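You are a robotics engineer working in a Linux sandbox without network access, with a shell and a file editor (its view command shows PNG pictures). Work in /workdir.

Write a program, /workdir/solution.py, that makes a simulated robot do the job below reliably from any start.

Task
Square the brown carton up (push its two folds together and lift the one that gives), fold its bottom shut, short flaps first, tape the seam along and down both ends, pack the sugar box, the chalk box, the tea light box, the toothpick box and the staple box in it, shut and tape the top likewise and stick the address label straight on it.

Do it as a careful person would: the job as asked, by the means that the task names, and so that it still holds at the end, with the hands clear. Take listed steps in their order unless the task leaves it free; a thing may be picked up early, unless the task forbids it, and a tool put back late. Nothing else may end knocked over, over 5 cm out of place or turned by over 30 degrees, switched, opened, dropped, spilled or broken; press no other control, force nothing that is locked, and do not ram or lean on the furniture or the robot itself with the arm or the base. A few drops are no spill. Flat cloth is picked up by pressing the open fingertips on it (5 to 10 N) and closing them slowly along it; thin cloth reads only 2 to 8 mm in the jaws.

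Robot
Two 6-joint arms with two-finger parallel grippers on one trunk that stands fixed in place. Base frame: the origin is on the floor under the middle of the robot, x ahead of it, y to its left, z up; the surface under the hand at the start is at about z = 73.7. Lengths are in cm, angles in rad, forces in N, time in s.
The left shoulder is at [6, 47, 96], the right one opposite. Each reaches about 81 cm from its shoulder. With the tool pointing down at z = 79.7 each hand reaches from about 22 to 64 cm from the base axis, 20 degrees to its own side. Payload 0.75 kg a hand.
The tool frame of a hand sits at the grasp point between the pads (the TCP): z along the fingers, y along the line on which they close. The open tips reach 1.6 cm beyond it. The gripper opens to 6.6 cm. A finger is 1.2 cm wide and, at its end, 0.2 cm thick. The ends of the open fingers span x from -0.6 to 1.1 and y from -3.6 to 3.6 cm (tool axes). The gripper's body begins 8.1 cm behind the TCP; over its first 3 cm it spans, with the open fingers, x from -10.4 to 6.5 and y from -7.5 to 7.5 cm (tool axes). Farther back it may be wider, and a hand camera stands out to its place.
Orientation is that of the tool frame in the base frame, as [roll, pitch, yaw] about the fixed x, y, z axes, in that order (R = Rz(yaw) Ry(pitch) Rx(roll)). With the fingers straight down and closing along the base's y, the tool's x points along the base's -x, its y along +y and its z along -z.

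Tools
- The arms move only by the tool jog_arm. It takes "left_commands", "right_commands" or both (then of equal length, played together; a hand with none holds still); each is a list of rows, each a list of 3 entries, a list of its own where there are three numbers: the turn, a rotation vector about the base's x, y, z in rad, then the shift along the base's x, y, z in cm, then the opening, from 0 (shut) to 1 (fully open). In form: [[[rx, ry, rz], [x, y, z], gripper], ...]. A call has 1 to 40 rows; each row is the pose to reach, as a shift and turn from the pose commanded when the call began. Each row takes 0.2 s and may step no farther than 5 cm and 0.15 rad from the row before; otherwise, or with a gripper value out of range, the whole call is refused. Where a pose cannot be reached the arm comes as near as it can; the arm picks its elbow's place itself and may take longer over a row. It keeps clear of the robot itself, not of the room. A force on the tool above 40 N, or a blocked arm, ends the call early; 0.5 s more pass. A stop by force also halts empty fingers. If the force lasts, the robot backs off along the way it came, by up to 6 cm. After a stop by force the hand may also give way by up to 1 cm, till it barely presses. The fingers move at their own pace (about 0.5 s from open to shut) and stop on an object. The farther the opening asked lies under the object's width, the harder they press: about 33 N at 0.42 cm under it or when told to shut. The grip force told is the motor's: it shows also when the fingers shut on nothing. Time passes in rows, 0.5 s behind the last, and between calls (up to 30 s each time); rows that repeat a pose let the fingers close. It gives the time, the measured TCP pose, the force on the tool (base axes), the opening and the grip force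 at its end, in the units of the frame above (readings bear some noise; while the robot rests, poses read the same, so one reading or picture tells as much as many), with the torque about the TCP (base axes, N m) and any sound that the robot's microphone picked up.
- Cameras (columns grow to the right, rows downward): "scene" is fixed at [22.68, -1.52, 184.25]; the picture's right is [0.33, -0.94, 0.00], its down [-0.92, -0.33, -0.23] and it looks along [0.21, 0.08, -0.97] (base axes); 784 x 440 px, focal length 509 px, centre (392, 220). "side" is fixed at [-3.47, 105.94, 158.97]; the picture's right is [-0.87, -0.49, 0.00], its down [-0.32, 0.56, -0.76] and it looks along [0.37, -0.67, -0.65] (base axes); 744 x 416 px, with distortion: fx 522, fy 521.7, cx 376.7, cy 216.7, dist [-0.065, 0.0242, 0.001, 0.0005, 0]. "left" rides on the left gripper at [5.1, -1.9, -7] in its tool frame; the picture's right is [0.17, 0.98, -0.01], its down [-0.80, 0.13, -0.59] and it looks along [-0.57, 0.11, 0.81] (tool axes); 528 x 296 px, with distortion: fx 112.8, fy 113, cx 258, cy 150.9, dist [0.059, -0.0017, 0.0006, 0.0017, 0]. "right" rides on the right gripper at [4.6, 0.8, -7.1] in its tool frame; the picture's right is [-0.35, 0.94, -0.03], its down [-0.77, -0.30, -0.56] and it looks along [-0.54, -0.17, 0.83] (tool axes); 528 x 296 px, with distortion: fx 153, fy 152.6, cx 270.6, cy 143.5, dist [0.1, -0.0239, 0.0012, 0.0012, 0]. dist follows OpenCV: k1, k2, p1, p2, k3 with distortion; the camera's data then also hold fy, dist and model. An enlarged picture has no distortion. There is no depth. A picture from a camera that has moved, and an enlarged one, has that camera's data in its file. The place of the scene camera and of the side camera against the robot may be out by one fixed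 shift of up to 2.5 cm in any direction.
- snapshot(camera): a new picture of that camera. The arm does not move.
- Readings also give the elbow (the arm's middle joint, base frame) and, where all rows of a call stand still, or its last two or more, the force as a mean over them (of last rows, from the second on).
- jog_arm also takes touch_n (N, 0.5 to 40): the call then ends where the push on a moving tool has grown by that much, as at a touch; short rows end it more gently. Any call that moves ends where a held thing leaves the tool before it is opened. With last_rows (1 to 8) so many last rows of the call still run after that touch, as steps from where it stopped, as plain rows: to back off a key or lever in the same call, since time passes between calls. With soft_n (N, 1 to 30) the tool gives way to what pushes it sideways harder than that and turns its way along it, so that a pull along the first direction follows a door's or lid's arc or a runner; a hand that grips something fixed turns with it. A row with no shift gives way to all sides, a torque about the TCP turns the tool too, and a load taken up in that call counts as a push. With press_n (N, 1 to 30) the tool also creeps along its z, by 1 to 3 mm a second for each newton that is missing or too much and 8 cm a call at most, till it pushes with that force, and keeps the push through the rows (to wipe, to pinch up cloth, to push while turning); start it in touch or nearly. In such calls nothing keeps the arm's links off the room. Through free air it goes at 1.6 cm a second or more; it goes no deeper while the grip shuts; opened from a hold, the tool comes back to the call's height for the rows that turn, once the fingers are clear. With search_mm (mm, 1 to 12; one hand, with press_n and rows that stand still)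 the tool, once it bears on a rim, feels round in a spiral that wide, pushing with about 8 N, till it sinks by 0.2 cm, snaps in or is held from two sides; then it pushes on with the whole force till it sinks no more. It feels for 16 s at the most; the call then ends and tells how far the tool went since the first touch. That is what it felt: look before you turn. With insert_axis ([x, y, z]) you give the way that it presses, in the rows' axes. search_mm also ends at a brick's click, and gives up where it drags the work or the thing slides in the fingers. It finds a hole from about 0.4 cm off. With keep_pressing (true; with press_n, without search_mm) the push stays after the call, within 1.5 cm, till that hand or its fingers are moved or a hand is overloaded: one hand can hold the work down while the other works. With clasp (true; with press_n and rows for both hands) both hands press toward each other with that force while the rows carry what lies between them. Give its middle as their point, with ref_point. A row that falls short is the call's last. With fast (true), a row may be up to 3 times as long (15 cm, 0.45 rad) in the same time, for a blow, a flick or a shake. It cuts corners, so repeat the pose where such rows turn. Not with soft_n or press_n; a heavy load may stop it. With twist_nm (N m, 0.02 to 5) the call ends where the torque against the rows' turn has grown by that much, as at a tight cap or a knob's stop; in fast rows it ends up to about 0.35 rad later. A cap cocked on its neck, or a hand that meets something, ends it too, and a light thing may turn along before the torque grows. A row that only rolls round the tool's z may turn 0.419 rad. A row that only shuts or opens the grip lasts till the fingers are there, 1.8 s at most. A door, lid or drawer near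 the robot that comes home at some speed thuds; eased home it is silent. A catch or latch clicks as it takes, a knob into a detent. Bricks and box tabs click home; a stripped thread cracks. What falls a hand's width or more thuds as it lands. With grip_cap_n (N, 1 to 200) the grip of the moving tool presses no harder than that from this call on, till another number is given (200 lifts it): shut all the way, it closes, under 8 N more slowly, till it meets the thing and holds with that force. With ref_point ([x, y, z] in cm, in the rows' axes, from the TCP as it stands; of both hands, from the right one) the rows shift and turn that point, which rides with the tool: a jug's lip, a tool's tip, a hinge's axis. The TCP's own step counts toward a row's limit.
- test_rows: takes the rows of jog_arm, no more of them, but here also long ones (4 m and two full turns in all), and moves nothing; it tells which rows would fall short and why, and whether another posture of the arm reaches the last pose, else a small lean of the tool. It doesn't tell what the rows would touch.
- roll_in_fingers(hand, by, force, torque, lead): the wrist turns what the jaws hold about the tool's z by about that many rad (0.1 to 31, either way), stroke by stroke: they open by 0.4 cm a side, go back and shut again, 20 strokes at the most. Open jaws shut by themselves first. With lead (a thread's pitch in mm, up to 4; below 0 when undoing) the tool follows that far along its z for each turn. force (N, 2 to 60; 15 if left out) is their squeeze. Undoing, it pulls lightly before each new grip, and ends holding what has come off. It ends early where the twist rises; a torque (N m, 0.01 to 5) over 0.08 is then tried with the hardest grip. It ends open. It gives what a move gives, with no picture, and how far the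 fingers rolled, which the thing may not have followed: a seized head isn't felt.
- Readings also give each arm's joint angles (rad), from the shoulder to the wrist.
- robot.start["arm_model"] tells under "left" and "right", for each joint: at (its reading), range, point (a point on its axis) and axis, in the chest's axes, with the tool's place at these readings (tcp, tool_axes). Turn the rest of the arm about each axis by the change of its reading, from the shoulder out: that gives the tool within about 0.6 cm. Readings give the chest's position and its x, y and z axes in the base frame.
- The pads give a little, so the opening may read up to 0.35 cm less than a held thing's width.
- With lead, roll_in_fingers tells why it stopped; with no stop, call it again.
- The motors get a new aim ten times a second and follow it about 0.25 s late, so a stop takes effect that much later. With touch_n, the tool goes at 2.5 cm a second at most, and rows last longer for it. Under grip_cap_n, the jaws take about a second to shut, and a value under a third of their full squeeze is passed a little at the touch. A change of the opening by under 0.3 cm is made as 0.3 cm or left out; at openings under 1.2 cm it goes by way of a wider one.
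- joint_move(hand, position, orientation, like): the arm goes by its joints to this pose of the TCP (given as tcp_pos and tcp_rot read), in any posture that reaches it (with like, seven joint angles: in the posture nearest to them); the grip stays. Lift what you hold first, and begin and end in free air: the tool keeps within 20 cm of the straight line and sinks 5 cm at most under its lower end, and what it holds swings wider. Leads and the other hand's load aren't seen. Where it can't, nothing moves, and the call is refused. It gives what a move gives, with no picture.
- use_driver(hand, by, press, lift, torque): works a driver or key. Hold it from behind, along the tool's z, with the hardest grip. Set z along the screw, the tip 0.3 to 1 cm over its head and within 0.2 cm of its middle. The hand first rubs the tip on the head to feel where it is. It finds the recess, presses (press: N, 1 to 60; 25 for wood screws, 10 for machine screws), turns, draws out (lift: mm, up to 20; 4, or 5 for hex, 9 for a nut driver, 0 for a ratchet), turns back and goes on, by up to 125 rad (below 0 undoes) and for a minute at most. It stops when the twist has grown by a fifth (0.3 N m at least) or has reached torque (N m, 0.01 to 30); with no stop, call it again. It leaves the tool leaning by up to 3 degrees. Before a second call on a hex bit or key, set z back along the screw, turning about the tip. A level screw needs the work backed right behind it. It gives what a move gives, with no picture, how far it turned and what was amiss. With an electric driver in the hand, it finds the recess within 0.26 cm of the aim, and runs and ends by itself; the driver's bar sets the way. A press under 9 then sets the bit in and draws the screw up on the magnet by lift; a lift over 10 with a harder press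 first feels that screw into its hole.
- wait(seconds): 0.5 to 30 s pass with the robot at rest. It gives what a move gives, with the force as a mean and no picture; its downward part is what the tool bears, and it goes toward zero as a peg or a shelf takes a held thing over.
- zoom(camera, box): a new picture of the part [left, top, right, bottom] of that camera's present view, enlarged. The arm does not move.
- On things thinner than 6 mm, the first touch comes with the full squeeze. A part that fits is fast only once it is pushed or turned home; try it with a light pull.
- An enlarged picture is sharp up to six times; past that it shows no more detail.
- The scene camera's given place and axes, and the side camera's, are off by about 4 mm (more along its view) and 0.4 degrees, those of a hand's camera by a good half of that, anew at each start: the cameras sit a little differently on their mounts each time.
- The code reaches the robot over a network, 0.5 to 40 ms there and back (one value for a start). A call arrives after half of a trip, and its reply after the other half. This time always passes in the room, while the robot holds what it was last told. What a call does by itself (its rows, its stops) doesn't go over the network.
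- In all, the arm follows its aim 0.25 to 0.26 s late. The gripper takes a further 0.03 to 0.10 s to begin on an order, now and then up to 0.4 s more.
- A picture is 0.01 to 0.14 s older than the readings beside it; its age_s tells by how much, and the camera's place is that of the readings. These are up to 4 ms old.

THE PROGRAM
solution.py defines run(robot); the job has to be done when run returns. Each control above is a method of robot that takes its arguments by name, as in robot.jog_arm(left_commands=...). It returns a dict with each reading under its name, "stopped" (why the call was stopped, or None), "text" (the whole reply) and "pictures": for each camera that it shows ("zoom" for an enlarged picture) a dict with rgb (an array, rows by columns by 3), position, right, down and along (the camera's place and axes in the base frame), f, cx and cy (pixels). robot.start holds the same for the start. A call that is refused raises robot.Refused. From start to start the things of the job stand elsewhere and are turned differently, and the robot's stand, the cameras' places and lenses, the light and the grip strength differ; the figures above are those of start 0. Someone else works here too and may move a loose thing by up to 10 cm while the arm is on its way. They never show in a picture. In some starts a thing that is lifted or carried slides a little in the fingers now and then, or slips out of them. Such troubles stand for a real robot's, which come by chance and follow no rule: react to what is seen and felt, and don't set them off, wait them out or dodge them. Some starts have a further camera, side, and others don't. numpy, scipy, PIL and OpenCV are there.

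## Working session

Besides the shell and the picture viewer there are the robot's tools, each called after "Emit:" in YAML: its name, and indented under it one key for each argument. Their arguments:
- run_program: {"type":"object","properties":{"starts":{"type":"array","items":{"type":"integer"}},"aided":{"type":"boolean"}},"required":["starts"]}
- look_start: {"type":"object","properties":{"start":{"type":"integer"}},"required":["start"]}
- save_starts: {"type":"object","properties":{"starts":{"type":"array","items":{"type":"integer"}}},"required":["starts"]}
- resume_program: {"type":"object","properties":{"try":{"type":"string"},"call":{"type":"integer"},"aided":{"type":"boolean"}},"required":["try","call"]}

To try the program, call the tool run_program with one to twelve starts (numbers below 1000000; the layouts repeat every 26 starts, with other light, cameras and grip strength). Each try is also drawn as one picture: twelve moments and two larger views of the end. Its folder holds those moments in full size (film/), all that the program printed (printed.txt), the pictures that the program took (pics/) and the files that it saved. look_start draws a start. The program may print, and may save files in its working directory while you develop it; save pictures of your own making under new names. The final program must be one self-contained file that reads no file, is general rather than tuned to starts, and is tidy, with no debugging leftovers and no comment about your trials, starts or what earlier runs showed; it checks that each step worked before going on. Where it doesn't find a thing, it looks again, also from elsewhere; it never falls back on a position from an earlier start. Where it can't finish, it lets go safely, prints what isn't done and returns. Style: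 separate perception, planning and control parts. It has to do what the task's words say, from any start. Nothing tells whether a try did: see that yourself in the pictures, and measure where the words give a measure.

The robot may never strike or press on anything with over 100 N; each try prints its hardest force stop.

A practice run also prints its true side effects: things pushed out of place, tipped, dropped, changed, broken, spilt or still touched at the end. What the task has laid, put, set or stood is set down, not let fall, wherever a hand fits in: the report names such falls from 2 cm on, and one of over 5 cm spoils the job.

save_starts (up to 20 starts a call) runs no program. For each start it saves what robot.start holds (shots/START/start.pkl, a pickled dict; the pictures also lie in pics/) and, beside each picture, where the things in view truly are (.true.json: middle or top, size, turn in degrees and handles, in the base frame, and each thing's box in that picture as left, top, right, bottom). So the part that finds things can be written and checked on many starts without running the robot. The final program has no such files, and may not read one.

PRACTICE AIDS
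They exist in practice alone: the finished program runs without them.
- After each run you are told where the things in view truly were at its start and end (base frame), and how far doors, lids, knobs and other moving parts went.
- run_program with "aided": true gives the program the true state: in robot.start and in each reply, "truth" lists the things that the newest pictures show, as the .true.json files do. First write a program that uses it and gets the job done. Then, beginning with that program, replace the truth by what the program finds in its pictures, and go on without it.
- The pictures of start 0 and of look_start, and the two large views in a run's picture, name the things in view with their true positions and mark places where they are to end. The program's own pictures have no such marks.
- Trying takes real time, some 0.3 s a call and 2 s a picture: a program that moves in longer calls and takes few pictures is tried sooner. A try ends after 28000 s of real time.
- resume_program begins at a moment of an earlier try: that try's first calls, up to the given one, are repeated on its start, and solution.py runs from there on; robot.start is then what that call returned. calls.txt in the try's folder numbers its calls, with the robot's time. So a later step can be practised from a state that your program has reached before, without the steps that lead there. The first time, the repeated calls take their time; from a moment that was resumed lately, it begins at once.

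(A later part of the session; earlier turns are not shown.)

```bash
cd /workdir && mkdir -p dev view && cat > dev/mont.py <<'E'
import sys,pickle,numpy as np,cv2
from PIL import Image
def mont(ims,cols,out):
    h=max(i.shape[0] for i in ims);w=max(i.shape[1] for i in ims)
    rows=(len(ims)+cols-1)//cols
    M=np.zeros((rows*h,cols*w,3),np.uint8)
    for k,i in enumerate(ims):
        M[k//cols*h:k//cols*h+i.shape[0],k%cols*w:k%cols*w+i.shape[1]]=i
    Image.fromarray(M).save(out)
if __name__=='__main__':
    for g in range(0,26,6):
        ims=[]
        for s in range(g,min(26,g+6)):
            d=pickle.load(open(f'shots/{s}/start.pkl','rb'))
            im=d['pictures']['scene']['rgb'].copy()
            cv2.putText(im,str(s),(5,25),0,1,(255,255,0),2)
            ims.append(im)
        mont(ims,2,f'view/scenes{g}.png')
E
python3 dev/mont.py; python3 -c "
import pickle,json
for s in range(26):
    d=pickle.load(open(f'shots/{s}/start.pkl','rb'))
    p=d['pictures']
    print(s,list(p), p['scene']['position'],p['scene']['along'],p['scene']['f'],p['scene']['rgb'].shape,p['scene'].get('dist'), p['left']['f'],p['right']['f'],p['left']['rgb'].shape,p['side']['position'] if 'side' in p else None,d['left_tcp_pos'],d['right_tcp_pos'],d['chest position'])
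for s in range(26):
    T={t['name']:t for t in json.load(open(f'shots/{s}/pics/000_scene.true.json'))['things']}
    print(s,[ (n,t.get('centre',t.get('top')),t.get('size'),t.get('yaw')) for n,t in T.items() if 'inside' in n or 'gun' in n or 'label' in n])
"
```

```text
0 ['scene', 'right', 'left', 'side'] [ 22.68  -1.52 184.25] [ 0.2123  0.0751 -0.9743] 509.1 (440, 784, 3) None 112.8 153.0 (296, 528, 3) [ -3.47 105.94 158.97] [34.81, 43.45, 106.79] [28.58, 3.26, 94.41] [0.01, -0.02, 96.01]
1 ['scene', 'right', 'left', 'side'] [ 26.2   16.8  181.79] [ 0.1823 -0.1158 -0.9764] 568.7 (440, 784, 3) None 145.9 199.7 (296, 528, 3) [ -5.02  71.4  188.34] [42.83, 39.41, 105.66] [35.21, -1.59, 99.67] [-0.0, 0.0, 95.98]
2 ['scene', 'right', 'left', 'side'] [ 14.7   19.41 182.55] [ 0.3026 -0.1632 -0.939 ] 604.4 (440, 784, 3) None 131.2 124.8 (296, 528, 3) [ 26.8  -93.99 180.96] [38.13, 24.72, 104.28] [28.53, -4.14, 104.21] [-0.01, -0.0, 95.99]
3 ['scene', 'right', 'left', 'side'] [ -7.04   2.85 210.07] [ 0.3788  0.0118 -0.9254] 604.4 (440, 784, 3) None 133.4 126.4 (296, 528, 3) [ -1.66 107.5  154.74] [41.79, 42.67, 97.35] [35.23, -0.12, 97.93] [-0.01, -0.01, 96.0]
4 ['scene', 'right', 'left', 'side'] [ 22.48  22.62 217.43] [ 0.1686 -0.1486 -0.9744] 604.4 (440, 784, 3) None 164.9 141.5 (296, 528, 3) [-38.95 -48.79 180.93] [38.19, 28.9, 101.88] [34.24, -8.06, 102.65] [-0.01, 0.0, 96.01]
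5 ['scene', 'right', 'left', 'side'] [  4.71  10.38 213.72] [ 0.2627 -0.1198 -0.9574] 604.4 (440, 784, 3) None 162.4 176.7 (296, 528, 3) [ 28.53  70.96 139.05] [36.64, 19.93, 103.03] [34.63, -6.54, 102.06] [-0.01, 0.01, 95.99]
6 ['scene', 'right', 'left', 'side'] [  1.89  28.59 214.99] [ 0.276  -0.1937 -0.9414] 604.4 (440, 784, 3) None 182.5 138.7 (296, 528, 3) [ 62.01  53.1  168.  ] [32.09, 26.71, 104.85] [28.44, -4.86, 106.7] [-0.0, 0.0, 95.99]
7 ['scene', 'right', 'left', 'side'] [-2.2000e-01  8.3800e+00  2.2094e+02] [ 0.3362  0.0232 -0.9415] 604.4 (440, 784, 3) None 150.2 145.9 (296, 528, 3) [-44.46 -42.45 187.47] [33.82, 30.18, 99.89] [34.9, -4.78, 100.89] [-0.01, 0.02, 96.0]
8 ['scene', 'right', 'left', 'side'] [  0.41  27.31 212.94] [ 0.2868 -0.1468 -0.9467] 604.4 (440, 784, 3) None 180.9 153.0 (296, 528, 3) [ 45.02  80.2  145.87] [32.63, 34.03, 104.74] [28.74, 1.45, 99.63] [-0.02, 0.01, 96.0]
9 ['scene', 'right', 'left', 'side'] [ -6.22 -13.44 210.96] [ 0.3786  0.0678 -0.9231] 604.4 (440, 784, 3) None 138.2 147.6 (296, 528, 3) [-20.06 123.32 183.23] [36.53, 20.32, 103.77] [33.29, -11.56, 103.6] [-0.0, 0.01, 95.99]
10 ['scene', 'right', 'left', 'side'] [ 29.03   0.57 182.28] [ 0.2067  0.0297 -0.978 ] 541.1 (440, 784, 3) None 157.0 148.9 (296, 528, 3) [ 26.4  -60.06 157.5 ] [33.79, 33.09, 105.08] [28.38, -4.89, 105.96] [-0.01, -0.0, 96.01]
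11 ['scene', 'right', 'left', 'side'] [ 29.27  24.61 185.69] [ 0.1651 -0.1388 -0.9765] 504.6 (440, 784, 3) None 139.2 166.5 (296, 528, 3) [-32.9  180.23 204.28] [41.17, 38.59, 102.92] [28.77, -1.8, 104.21] [-0.0, -0.02, 96.0]
12 ['scene', 'right', 'left', 'side'] [  5.85  12.78 215.15] [ 0.2898 -0.0652 -0.9549] 604.4 (440, 784, 3) None 116.7 142.3 (296, 528, 3) [ 27.12 -69.44 148.99] [42.17, 42.06, 98.1] [34.72, -5.82, 100.77] [-0.0, -0.0, 95.99]
13 ['scene', 'right', 'left', 'side'] [ 24.41  11.71 180.87] [ 0.1263 -0.0858 -0.9883] 456.2 (440, 784, 3) None 125.5 167.4 (296, 528, 3) [ 21.74 -62.79 155.76] [43.28, 34.64, 98.65] [28.73, -2.6, 106.15] [0.02, 0.01, 96.0]
14 ['scene', 'right', 'left', 'side'] [ 11.2   37.18 214.87] [ 0.2289 -0.2071 -0.9512] 604.4 (440, 784, 3) None 118.7 135.3 (296, 528, 3) [ 12.45 114.66 155.84] [41.34, 33.16, 103.62] [28.77, -2.29, 104.15] [0.01, -0.01, 96.01]
15 ['scene', 'right', 'left', 'side'] [ 17.82  14.69 180.57] [ 0.2176 -0.0961 -0.9713] 604.4 (440, 784, 3) None 106.1 121.7 (296, 528, 3) [-12.44  95.01 154.74] [38.5, 30.93, 107.47] [35.07, -3.51, 98.73] [-0.01, 0.01, 96.0]
16 ['scene', 'right', 'left', 'side'] [ 11.66   2.56 216.12] [ 0.2524 -0.0031 -0.9676] 604.4 (440, 784, 3) None 185.5 135.3 (296, 528, 3) [ 19.68  77.58 142.21] [35.97, 28.74, 104.34] [35.15, -2.23, 100.35] [0.01, -0.01, 95.99]
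17 ['scene', 'right', 'left', 'side'] [  6.47  15.88 215.6 ] [ 0.2771 -0.1172 -0.9537] 604.4 (440, 784, 3) None 164.7 170.5 (296, 528, 3) [-21.01  77.02 227.3 ] [40.36, 30.91, 105.74] [34.66, -5.95, 97.31] [-0.0, -0.0, 95.99]
18 ['scene', 'right', 'left', 'side'] [ 30.46  30.24 178.78] [ 0.175  -0.2076 -0.9624] 546.0 (440, 784, 3) None 192.5 153.8 (296, 528, 3) [ 37.97  79.48 146.43] [32.96, 29.63, 105.38] [28.73, -0.39, 94.7] [0.01, -0.01, 96.0]
19 ['scene', 'right', 'left', 'side'] [ 13.21  -9.14 214.37] [ 0.2393  0.1274 -0.9626] 604.4 (440, 784, 3) None 113.8 145.7 (296, 528, 3) [  5.72  53.44 161.95] [33.38, 46.95, 98.27] [28.66, 2.1, 95.51] [0.02, -0.01, 96.0]
20 ['scene', 'right', 'left', 'side'] [ 28.79 -10.82 186.7 ] [ 0.1808  0.0741 -0.9807] 604.4 (440, 784, 3) None 201.0 166.2 (296, 528, 3) [ 39.96 -84.19 141.87] [38.37, 29.75, 97.46] [27.81, -7.32, 95.2] [0.01, 0.01, 96.01]
21 ['scene', 'right', 'left', 'side'] [ 52.41 -23.13 219.11] [-0.1096  0.0242 -0.9937] 604.4 (440, 784, 3) None 136.2 159.4 (296, 528, 3) [-19.89 155.   207.88] [34.54, 6.73, 100.39] [36.12, -20.92, 102.33] [-0.01, -0.01, 95.99]
22 ['scene', 'right', 'left', 'side'] [  0.72  16.35 212.91] [ 0.341  -0.0802 -0.9366] 604.4 (440, 784, 3) None 137.5 153.7 (296, 528, 3) [ 29.14 -69.41 145.55] [38.15, 39.76, 99.19] [35.01, -4.11, 103.08] [-0.02, 0.01, 96.01]
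23 ['scene', 'right', 'left', 'side'] [ -2.78  -2.8  219.51] [ 0.3099  0.0283 -0.9503] 604.4 (440, 784, 3) None 184.2 146.2 (296, 528, 3) [ 63.05  76.2  150.  ] [32.07, 26.81, 105.33] [35.3, -0.19, 97.5] [-0.01, -0.0, 96.0]
24 ['scene', 'right', 'left', 'side'] [  6.98  14.17 179.74] [ 0.3582 -0.1074 -0.9274] 604.4 (440, 784, 3) None 154.8 150.8 (296, 528, 3) [-32.16 -44.85 189.43] [43.56, 40.13, 105.91] [34.79, -5.57, 99.42] [0.02, -0.0, 95.98]
25 ['scene', 'right', 'left', 'side'] [ 16.43  20.72 179.38] [ 0.192  -0.1021 -0.9761] 408.6 (440, 784, 3) None 131.8 163.0 (296, 528, 3) [-31.89 -59.75 175.79] [39.01, 37.42, 103.26] [35.05, -3.69, 97.85] [0.01, -0.01, 95.99]
0 [('brown carton inside', [34.2, 10.9, 81.6], [19.8, 13.8], -75.0), ('address label', [51.0, -40.3, 81.2], [7.6, 11.4, 0.0], -72.0), ('red tape gun', [52.9, -22.1, 76.6], [30.7, 12.5, 5.8], 6.0)]
1 [('brown carton inside', [42.4, 11.1, 82.1], [19.8, 13.8], -98.0), ('address label', [38.6, -38.9, 81.8], [7.6, 11.4, 0.0], -98.0), ('red tape gun', [41.8, -24.3, 77.2], [30.7, 12.5, 5.8], -14.0)]
2 [('brown carton inside', [40.0, 6.9, 82.3], [19.8, 13.8], -78.0), ('address label', [43.2, -46.7, 82.0], [7.6, 11.4, 0.0], -93.0), ('red tape gun', [40.2, -26.6, 77.4], [30.7, 12.5, 5.8], 31.0)]
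3 [('brown carton inside', [35.3, 6.8, 81.7], [19.8, 13.8], -56.0), ('address label', [58.9, -36.9, 81.4], [7.6, 11.4, 0.0], -78.0)]
4 [('brown carton inside', [39.1, 5.2, 82.0], [19.8, 13.8], -100.0), ('address label', [29.9, -43.3, 81.7], [7.6, 11.4, 0.0], -126.0)]
5 [('brown carton inside', [40.0, 4.0, 81.8], [19.8, 13.8], -79.0), ('address label', [37.5, -52.3, 81.4], [7.6, 11.4, 0.0], -117.0)]
6 [('brown carton inside', [32.9, 2.9, 82.2], [19.8, 13.8], -91.0), ('address label', [42.7, -47.0, 81.9], [7.6, 11.4, 0.0], -105.0)]
7 [('brown carton inside', [38.3, 5.8, 81.0], [19.8, 13.8], -93.0), ('address label', [33.5, -43.5, 80.6], [7.6, 11.4, 0.0], -90.0)]
8 [('brown carton inside', [31.1, 13.2, 81.0], [19.8, 13.8], -95.0), ('address label', [35.0, -40.8, 80.7], [7.6, 11.4, 0.0], -79.0)]
9 [('brown carton inside', [38.1, 0.4, 81.9], [19.8, 13.8], -87.0), ('address label', [43.9, -49.4, 81.6], [7.6, 11.4, 0.0], -87.0)]
10 [('brown carton inside', [43.5, 12.5, 82.4], [19.8, 13.8], -78.0), ('address label', [47.5, -38.3, 82.1], [7.6, 11.4, 0.0], -78.0)]
11 [('brown carton inside', [37.6, 8.1, 82.1], [19.8, 13.8], -97.0), ('address label', [53.1, -44.1, 81.8], [7.6, 11.4, 0.0], -101.0)]
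12 [('brown carton inside', [36.9, 7.0, 82.8], [19.8, 13.8], -79.0), ('address label', [52.2, -40.6, 82.4], [7.6, 11.4, 0.0], -82.0)]
13 [('brown carton inside', [41.4, 6.4, 82.1], [19.8, 13.8], -92.0), ('address label', [42.9, -43.7, 81.8], [7.6, 11.4, 0.0], -92.0)]
14 [('brown carton inside', [38.8, 8.2, 81.1], [19.8, 13.8], -103.0), ('address label', [35.7, -41.6, 80.8], [7.6, 11.4, 0.0], -137.0), ('red tape gun', [40.6, -25.5, 76.2], [30.7, 12.5, 5.8], -34.0)]
15 [('brown carton inside', [41.5, 5.3, 82.6], [19.8, 13.8], -85.0), ('address label', [47.0, -46.5, 82.3], [7.6, 11.4, 0.0], -90.0)]
16 [('brown carton inside', [43.0, 14.7, 82.5], [19.8, 13.8], -100.0), ('address label', [55.0, -39.7, 82.1], [7.6, 11.4, 0.0], -110.0), ('red tape gun', [45.4, -24.2, 77.5], [30.7, 12.5, 5.8], 10.0)]
17 [('brown carton inside', [41.3, 1.7, 82.2], [19.8, 13.8], -80.0), ('address label', [52.6, -49.5, 81.9], [7.6, 11.4, 0.0], -108.0)]
18 [('brown carton inside', [41.8, 16.2, 81.8], [19.8, 13.8], -104.0), ('address label', [41.4, -36.5, 81.4], [7.6, 11.4, 0.0], -104.0), ('red tape gun', [38.6, -18.1, 76.8], [30.7, 12.5, 5.8], 13.0)]
19 [('brown carton inside', [35.8, 14.2, 82.7], [19.8, 13.8], -78.0), ('address label', [49.9, -34.1, 82.3], [7.6, 11.4, 0.0], -86.0)]
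20 [('brown carton inside', [42.2, 2.9, 82.2], [19.8, 13.8], -98.0), ('address label', [52.6, -46.9, 81.9], [7.6, 11.4, 0.0], -100.0)]
21 [('brown carton inside', [45.0, -10.9, 81.7], [19.8, 13.8], -111.0), ('address label', [36.5, -62.9, 81.4], [7.6, 11.4, 0.0], -123.0), ('red tape gun', [38.6, -46.0, 76.8], [30.7, 12.5, 5.8], 31.0)]
22 [('brown carton inside', [37.9, 8.1, 82.2], [19.8, 13.8], -76.0), ('address label', [41.0, -37.3, 81.8], [7.6, 11.4, 0.0], -86.0), ('red tape gun', [46.5, -20.6, 77.2], [30.7, 12.5, 5.8], -21.0)]
23 [('brown carton inside', [30.1, 3.7, 82.0], [19.8, 13.8], -69.0), ('address label', [54.8, -43.1, 81.6], [7.6, 11.4, 0.0], -41.0)]
24 [('brown carton inside', [39.1, 6.4, 82.3], [19.8, 13.8], -85.0), ('address label', [41.2, -45.7, 82.0], [7.6, 11.4, 0.0], -127.0)]
25 [('brown carton inside', [33.7, 11.0, 81.9], [19.8, 13.8], -86.0), ('address label', [55.3, -39.1, 81.6], [7.6, 11.4, 0.0], -81.0), ('red tape gun', [41.7, -22.7, 76.9], [30.7, 12.5, 5.8], 7.0)]
```

View /workdir/view/scenes0.png

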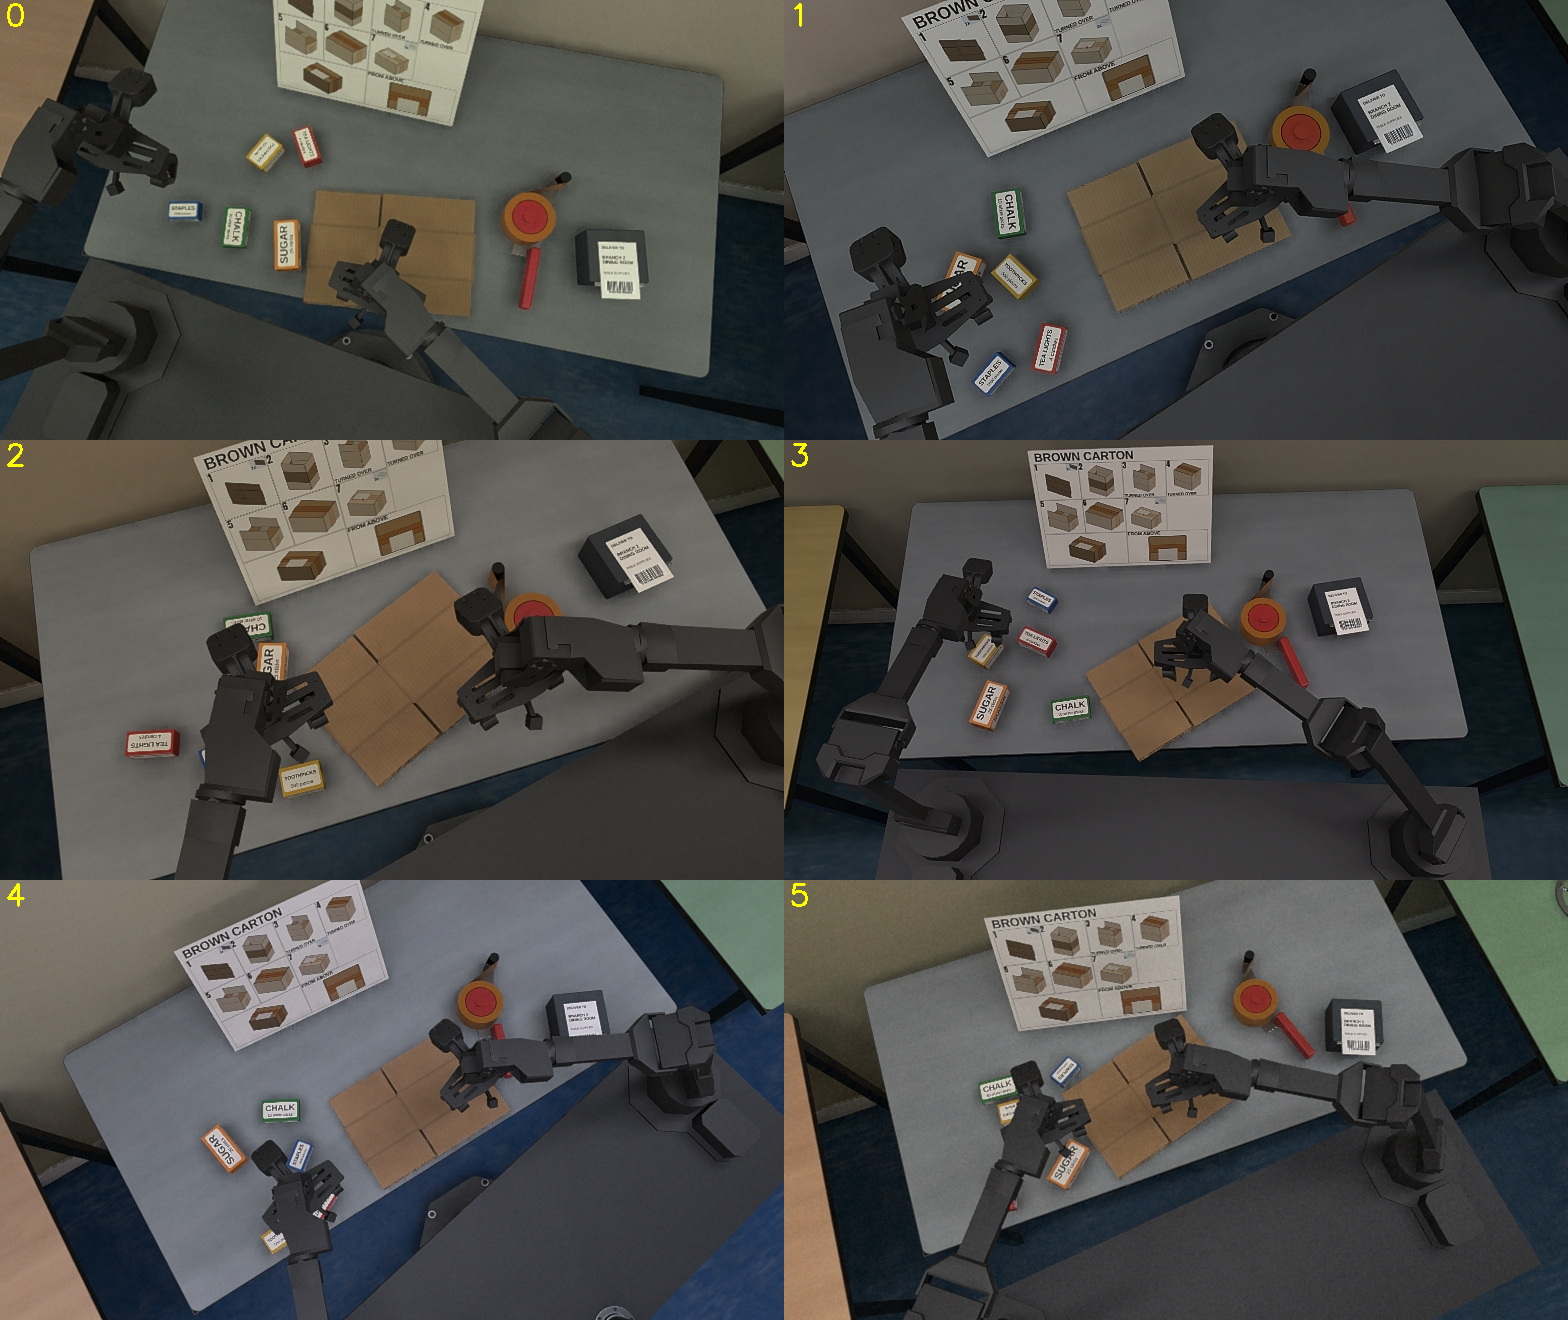

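View /workdir/view/scenes18.png

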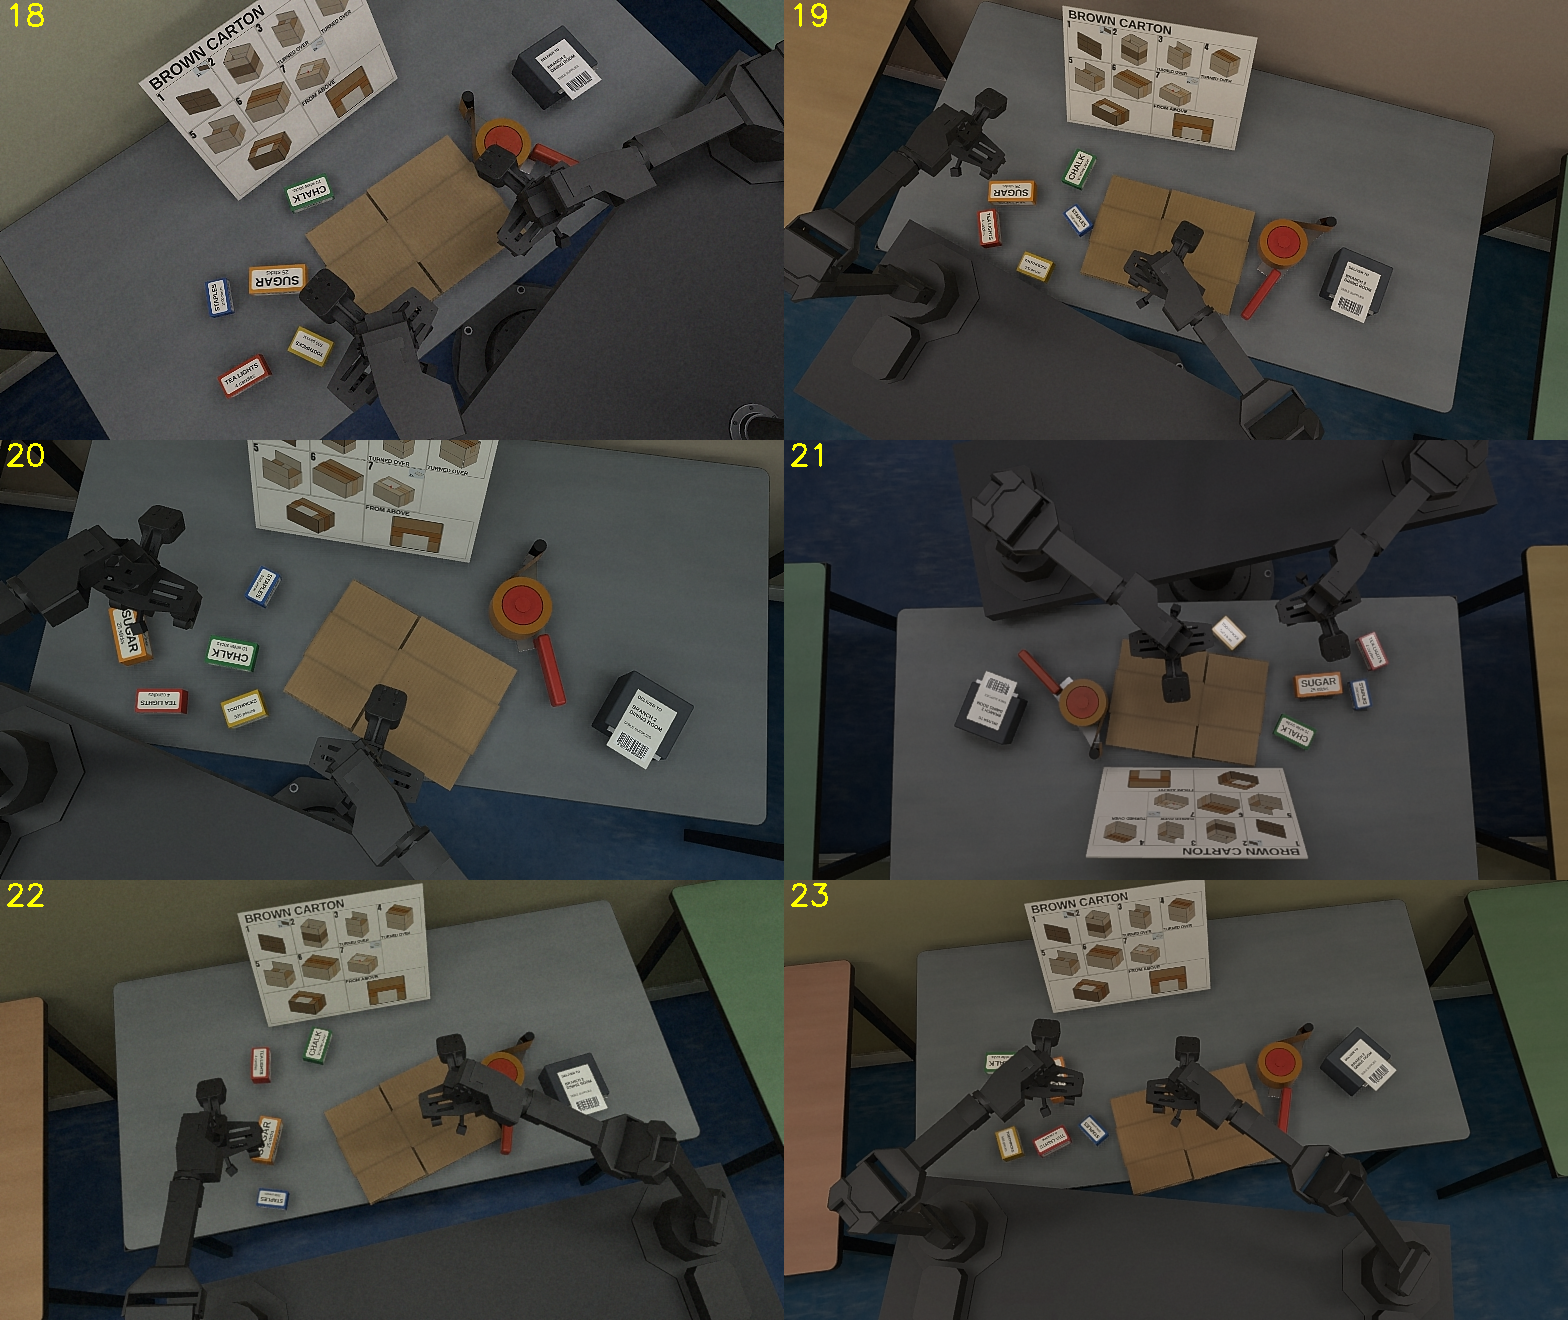

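```bash
cd /workdir && cat > solution.py <<'E'
import numpy as np
def run(robot):
    print(robot.start.keys())
    print([a for a in dir(robot) if not a.startswith('_')])
    r=robot.joint_move(hand='right',position=[20,-60,110],orientation=[3.1416,0,3.1416])
    print(r['text'])
    r=robot.snapshot(camera='scene')
    print(r['text'], r.keys())
    for t in r['truth']: print(t)
    for cam,box in [('scene',[260,0,490,130]),('side',[150,50,350,250]),('scene',[480,160,590,240]),('scene',[480,210,590,320]),('scene',[560,210,670,320]),('side',[370,95,480,155]),('side',[340,140,490,250]),('scene',[290,180,490,330])]:
        r=robot.zoom(camera=cam,box=box)
        print(r['text'][:400],r['pictures']['zoom']['rgb'].shape)
E
python3 -c "
import numpy,scipy,cv2;print(numpy.__version__,scipy.__version__,cv2.__version__)
import importlib
for m in ['mujoco','matplotlib','torch','sklearn','numba','skimage']:
    try: importlib.import_module(m);print(m,'ok')
    except Exception as e: print(m,'no')
"; which gcc g++ cc
```

```text
2.3.5 1.16.1 4.12.0
mujoco ok
matplotlib no
torch no
sklearn no
numba no
skimage nowhich: no gcc in (/usr/local/sbin:/usr/local/bin:/usr/sbin:/usr/bin:/sbin:/bin)
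which: no g++ in (/usr/local/sbin:/usr/local/bin:/usr/sbin:/usr/bin:/sbin:/bin)
which: no cc in (/usr/local/sbin:/usr/local/bin:/usr/sbin:/usr/bin:/sbin:/bin)
```

Emit:
run_program:
  starts: [0]
  aided: true

```text
start 0: the program ran to its end; ended at 3 s after 10 calls; force stops 0; side effects: none; picture: runs/003_start0/film.png
truly, at the start (base frame, cm): sugar box middle [33.9, 26.1, 75.5], turned 23.0 degrees; brown carton inside top [34.2, 10.9, 81.6], turned -75.0 degrees; chalk box middle [33.9, 38.5, 74.8], turned -164.0 degrees; tea light box middle [56.4, 30.6, 75.4], turned -141.0 degrees; toothpick box middle [51.7, 38.8, 75.4], turned 162.0 degrees; staple box middle [33.5, 50.5, 75.0], turned -70.0 degrees; address label middle [51.0, -40.3, 81.2], turned -72.0 degrees; brown carton front bottom flap middle [29.9, 9.8, 73.9], turned to 0.0 degrees (shut 90.0, open 0.0); brown carton back bottom flap middle [33.8, -4.7, 74.8], turned to 0.0 degrees (shut 90.0, open 0.0); brown carton left bottom flap middle [29.5, 12.8, 74.5], turned to 0.0 degrees (shut 90.0, open 0.0); brown carton back wall middle [42.3, -2.4, 74.8], turned to 178.0 degrees (shut 90.0, open 0.0); brown carton left wall middle [37.7, 15.0, 74.5], turned to 2.0 degrees (shut 90.0, open 0.0); brown carton front top flap middle [47.1, 14.3, 73.9], turned to 0.0 degrees (shut 90.0, open 0.0); brown carton left top flap middle [45.9, 17.2, 74.5], turned to 0.0 degrees (shut 90.0, open 0.0); brown carton back top flap middle [50.9, -0.1, 74.8], turned to 0.0 degrees (shut 90.0, open 0.0); red tape gun middle [52.9, -22.1, 76.6], turned 6.0 degrees
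truly, at the end (base frame, cm): brown carton middle [38.5, 12.1, 73.9], turned -75.0 degrees; sugar box middle [33.9, 26.1, 75.5], turned 23.0 degrees; brown carton inside top [34.2, 10.9, 81.6], turned -75.0 degrees; chalk box middle [33.9, 38.5, 74.8], turned -164.0 degrees; tea light box middle [56.4, 30.6, 75.4], turned -141.0 degrees; toothpick box middle [51.7, 38.8, 75.4], turned 162.0 degrees; staple box middle [33.5, 50.5, 75.0], turned -70.0 degrees; address label middle [51.0, -40.3, 81.2], turned -72.0 degrees; brown carton left top flap middle [45.9, 17.2, 74.5], turned to 0.0 degrees (shut 90.0, open 0.0); brown carton left wall middle [37.7, 15.0, 74.5], turned to 2.0 degrees (shut 90.0, open 0.0); brown carton left bottom flap middle [29.5, 12.8, 74.5], turned to 0.0 degrees (shut 90.0, open 0.0)
truly, parts that move: brown carton front bottom flap turns from 90 (shut) to 0 (open) degrees: 0 at the start, 0 to 0 on the way, 0 at the end; brown carton back bottom flap turns from 90 (shut) to 0 (open) degrees: 0 at the start, 0 to 0 on the way, 0 at the end; brown carton left bottom flap turns from 90 (shut) to 0 (open) degrees: 0 at the start, 0 to 0 on the way, 0 at the end; brown carton back wall turns from 90 (shut) to 0 (open) degrees: 178 at the start, 178 to 178 on the way, 178 at the end; brown carton left wall turns from 90 (shut) to 0 (open) degrees: 2 at the start, 2 to 2 on the way, 2 at the end; brown carton front top flap turns from 90 (shut) to 0 (open) degrees: 0 at the start, 0 to 0 on the way, 0 at the end; brown carton left top flap turns from 90 (shut) to 0 (open) degrees: 0 at the start, 0 to 0 on the way, 0 at the end; brown carton back top flap turns from 90 (shut) to 0 (open) degrees: 0 at the start, 0 to 0 on the way, 0 at the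 end
, 0.003, 1.59, 0.119]
left_elbow: [5.3, 47.11, 126.59]
right_tcp_pos: [20.22, -60.15, 109.74]
right_tcp_rot: [3.137, -0.003, -3.141]
right_force: [2.7, -1.6, 2.2]
right_torque: [-0.05, -0.15, 0.0]
right_opening: 6.61
right_finger_force: 0.0
right_joint angles: [-0.747, -0.532, 0.0, 1.941, 0.002, 1.74, -0.747]
right_elbow: [-1.39, -40.1, 124.89]
chest position: [0.01, -0.02, 96.01]
chest axes: [[1.0, 0.0, 0.0], [0.0, 1.0, 0.0], [0.0, 0.0, 1.0]]
taken dict_keys(['stopped', 'text', 'taken', 'truth', 'pictures'])
{'name': 'sugar box', 'centre': [33.9, 26.1, 75.5], 'size': [10.5, 5.0, 3.6], 'yaw': 23.0, 'tilt': 0, 'foot_top_z': [73.7, 77.3]}
{'name': 'brown carton inside', 'top': [34.2, 10.9, 81.6], 'size': [19.8, 13.8], 'yaw': -75.0}
{'name': 'chalk box', 'centre': [33.9, 38.5, 74.8], 'size': [8.8, 5.2, 2.2], 'yaw': -164.0, 'tilt': 0, 'foot_top_z': [73.7, 75.9]}
{'name': 'tea light box', 'centre': [56.4, 30.6, 75.4], 'size': [8.2, 4.2, 3.4], 'yaw': -141.0, 'tilt': 0, 'foot_top_z': [73.7, 77.1]}
{'name': 'toothpick box', 'centre': [51.7, 38.8, 75.4], 'size': [7.0, 4.8, 3.4], 'yaw': 162.0, 'tilt': 0, 'foot_top_z': [73.7, 77.1]}
{'name': 'staple box', 'centre': [33.5, 50.5, 75.0], 'size': [6.6, 4.0, 2.6], 'yaw': -70.0, 'tilt': 0, 'foot_top_z': [73.7, 76.3]}
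{'name': 'address label', 'centre': [51.0, -40.3, 81.2], 'size': [7.6, 11.4, 0.0], 'yaw': -72.0, 'tilt': 0, 'foot_top_z': [81.2, 81.3]}
{'name': 'brown carton left top flap', 'centre': [45.9, 17.2, 74.5], 'handles': [[48.8, 17.9, 74.5]], 'moves': 'turns', 'axis': [-0.26, 0.97, -0.03], 'pivot': [42.2, 16.2, 74.5], 'now': 0.0, 'shut_open': [90.0, 0.0]}
{'name': 'brown carton left wall', 'centre': [37.7, 15.0, 74.5], 'moves': 'turns', 'axis': [-0.97, -0.26, 0.0], 'pivot': [39.6, 7.7, 74.6], 'now': 2.0, 'shut_open': [90.0, 0.0]}
{'name': 'brown carton left bottom flap', 'centre': [29.5, 12.8, 74.5], 'handles': [[27.2, 9.7, 74.6]], 'moves': 'turns', 'axis': [0.26, -0.97, 0.03], 'pivot': [33.2, 13.8, 74.5], 'now': 0.0, 'shut_open': [90.0, 0.0]}
3.38 times; it has an f, cx and cy of its own (440, 784, 3)
2.05 times; it has an f, cx and cy of its own (417, 744, 3)
5.50 times; it has an f, cx and cy of its own (440, 784, 3)
4.00 times; it has an f, cx and cy of its own (440, 784, 3)
4.00 times; it has an f, cx and cy of its own (440, 784, 3)
6.72 times; it has an f, cx and cy of its own (417, 744, 3)
3.77 times; it has an f, cx and cy of its own (417, 744, 3)
2.93 times; it has an f, cx and cy of its own (440, 784, 3)
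```

View /workdir/view/a.png

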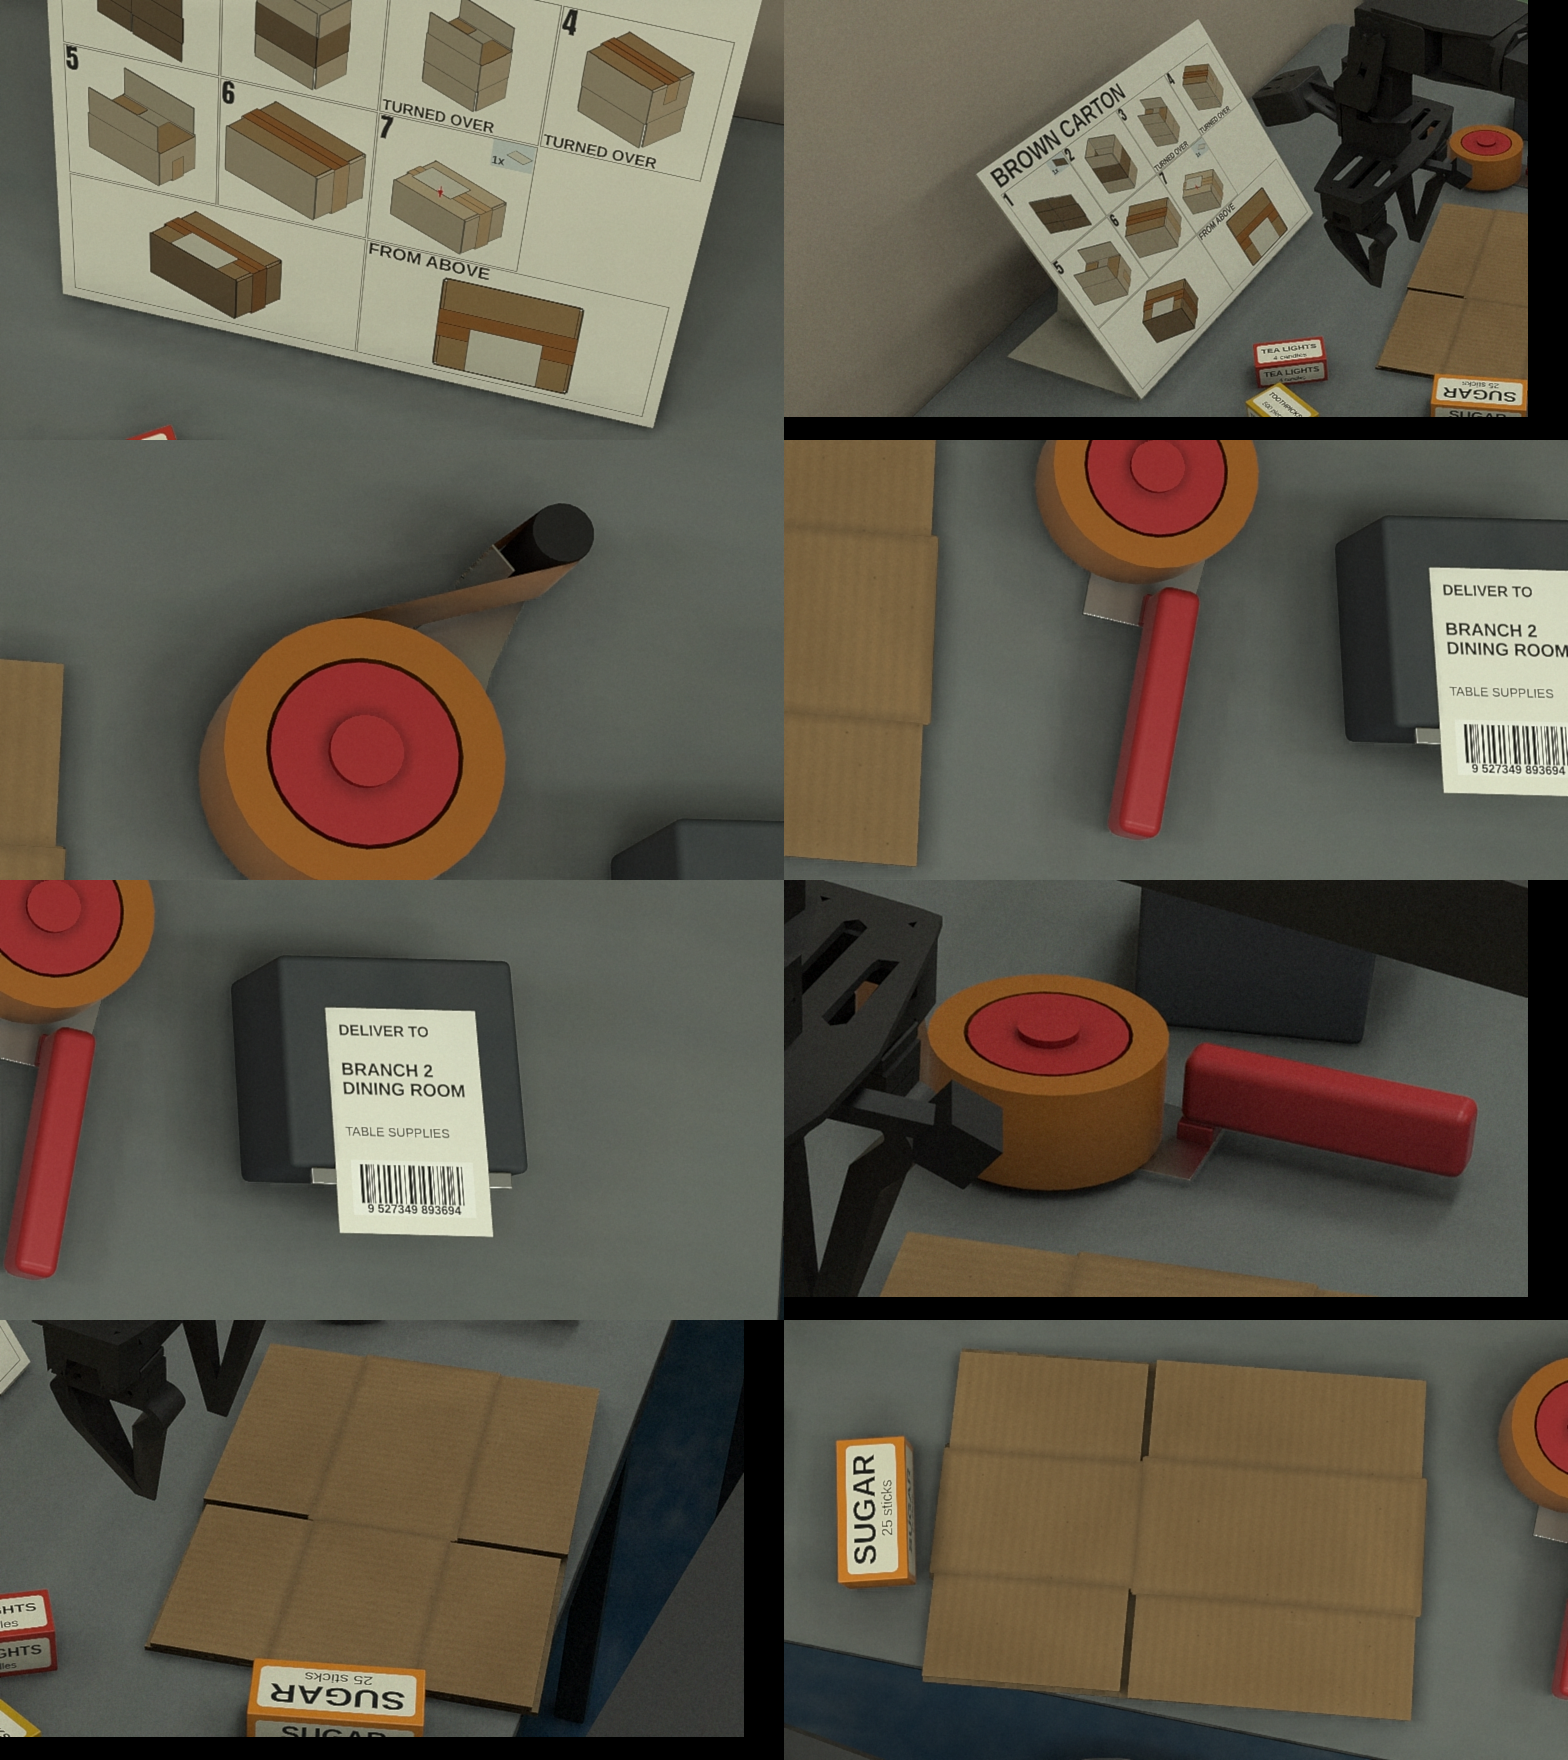

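```bash
cd /workdir
cat > solution.py <<'E'
import numpy as np, time, os, sys
def run(robot):
    print(os.getcwd(), sys.version)
    t=time.time()
    r=robot.joint_move(hand='right',position=[40,-15,100],orientation=[3.1416,0,3.1416])
    print('jm',time.time()-t);t=time.time()
    r=robot.jog_arm(right_commands=[[[0,0,0],[0,0,-k*1.0],1] for k in range(1,6)])
    print('jog',time.time()-t);t=time.time()
    print(r['text'],r.keys(), type(r['pictures']), list(r['pictures']))
    print('keys',time.time()-t);t=time.time()
    r=robot.jog_arm(right_commands=[[[0,-0.1309*k,0],[0,0,0],1] for k in range(1,13)],left_commands=[[[-0.1309*k,0,0],[k*0.5,-k*2.5,-k*0.8],1] for k in range(1,13)])
    print('jog',time.time()-t);t=time.time()
    print(r['text'])
    r=robot.test_rows(right_commands=[[[0,0,0],[60,0,0],1]])
    print(r)
    r=robot.snapshot(camera='scene')
    print('snap',time.time()-t);t=time.time()
    r=robot.snapshot(camera='side')
    r=robot.snapshot(camera='left')
    r=robot.snapshot(camera='right')
    print('snap3',time.time()-t);t=time.time()
    for cam,box in [('scene',[400,170,600,350]),('scene',[170,130,370,260]),('side',[300,50,500,180])]:
        r=robot.zoom(camera=cam,box=box)
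        print({k:v for k,v in r['pictures']['zoom'].items() if k!='rgb'})
    print('zoom3',time.time()-t);t=time.time()
    r=robot.wait(seconds=10)
    print('wait10',time.time()-t);t=time.time()
    print(r['text'])
E
```

```text
(no output)
```

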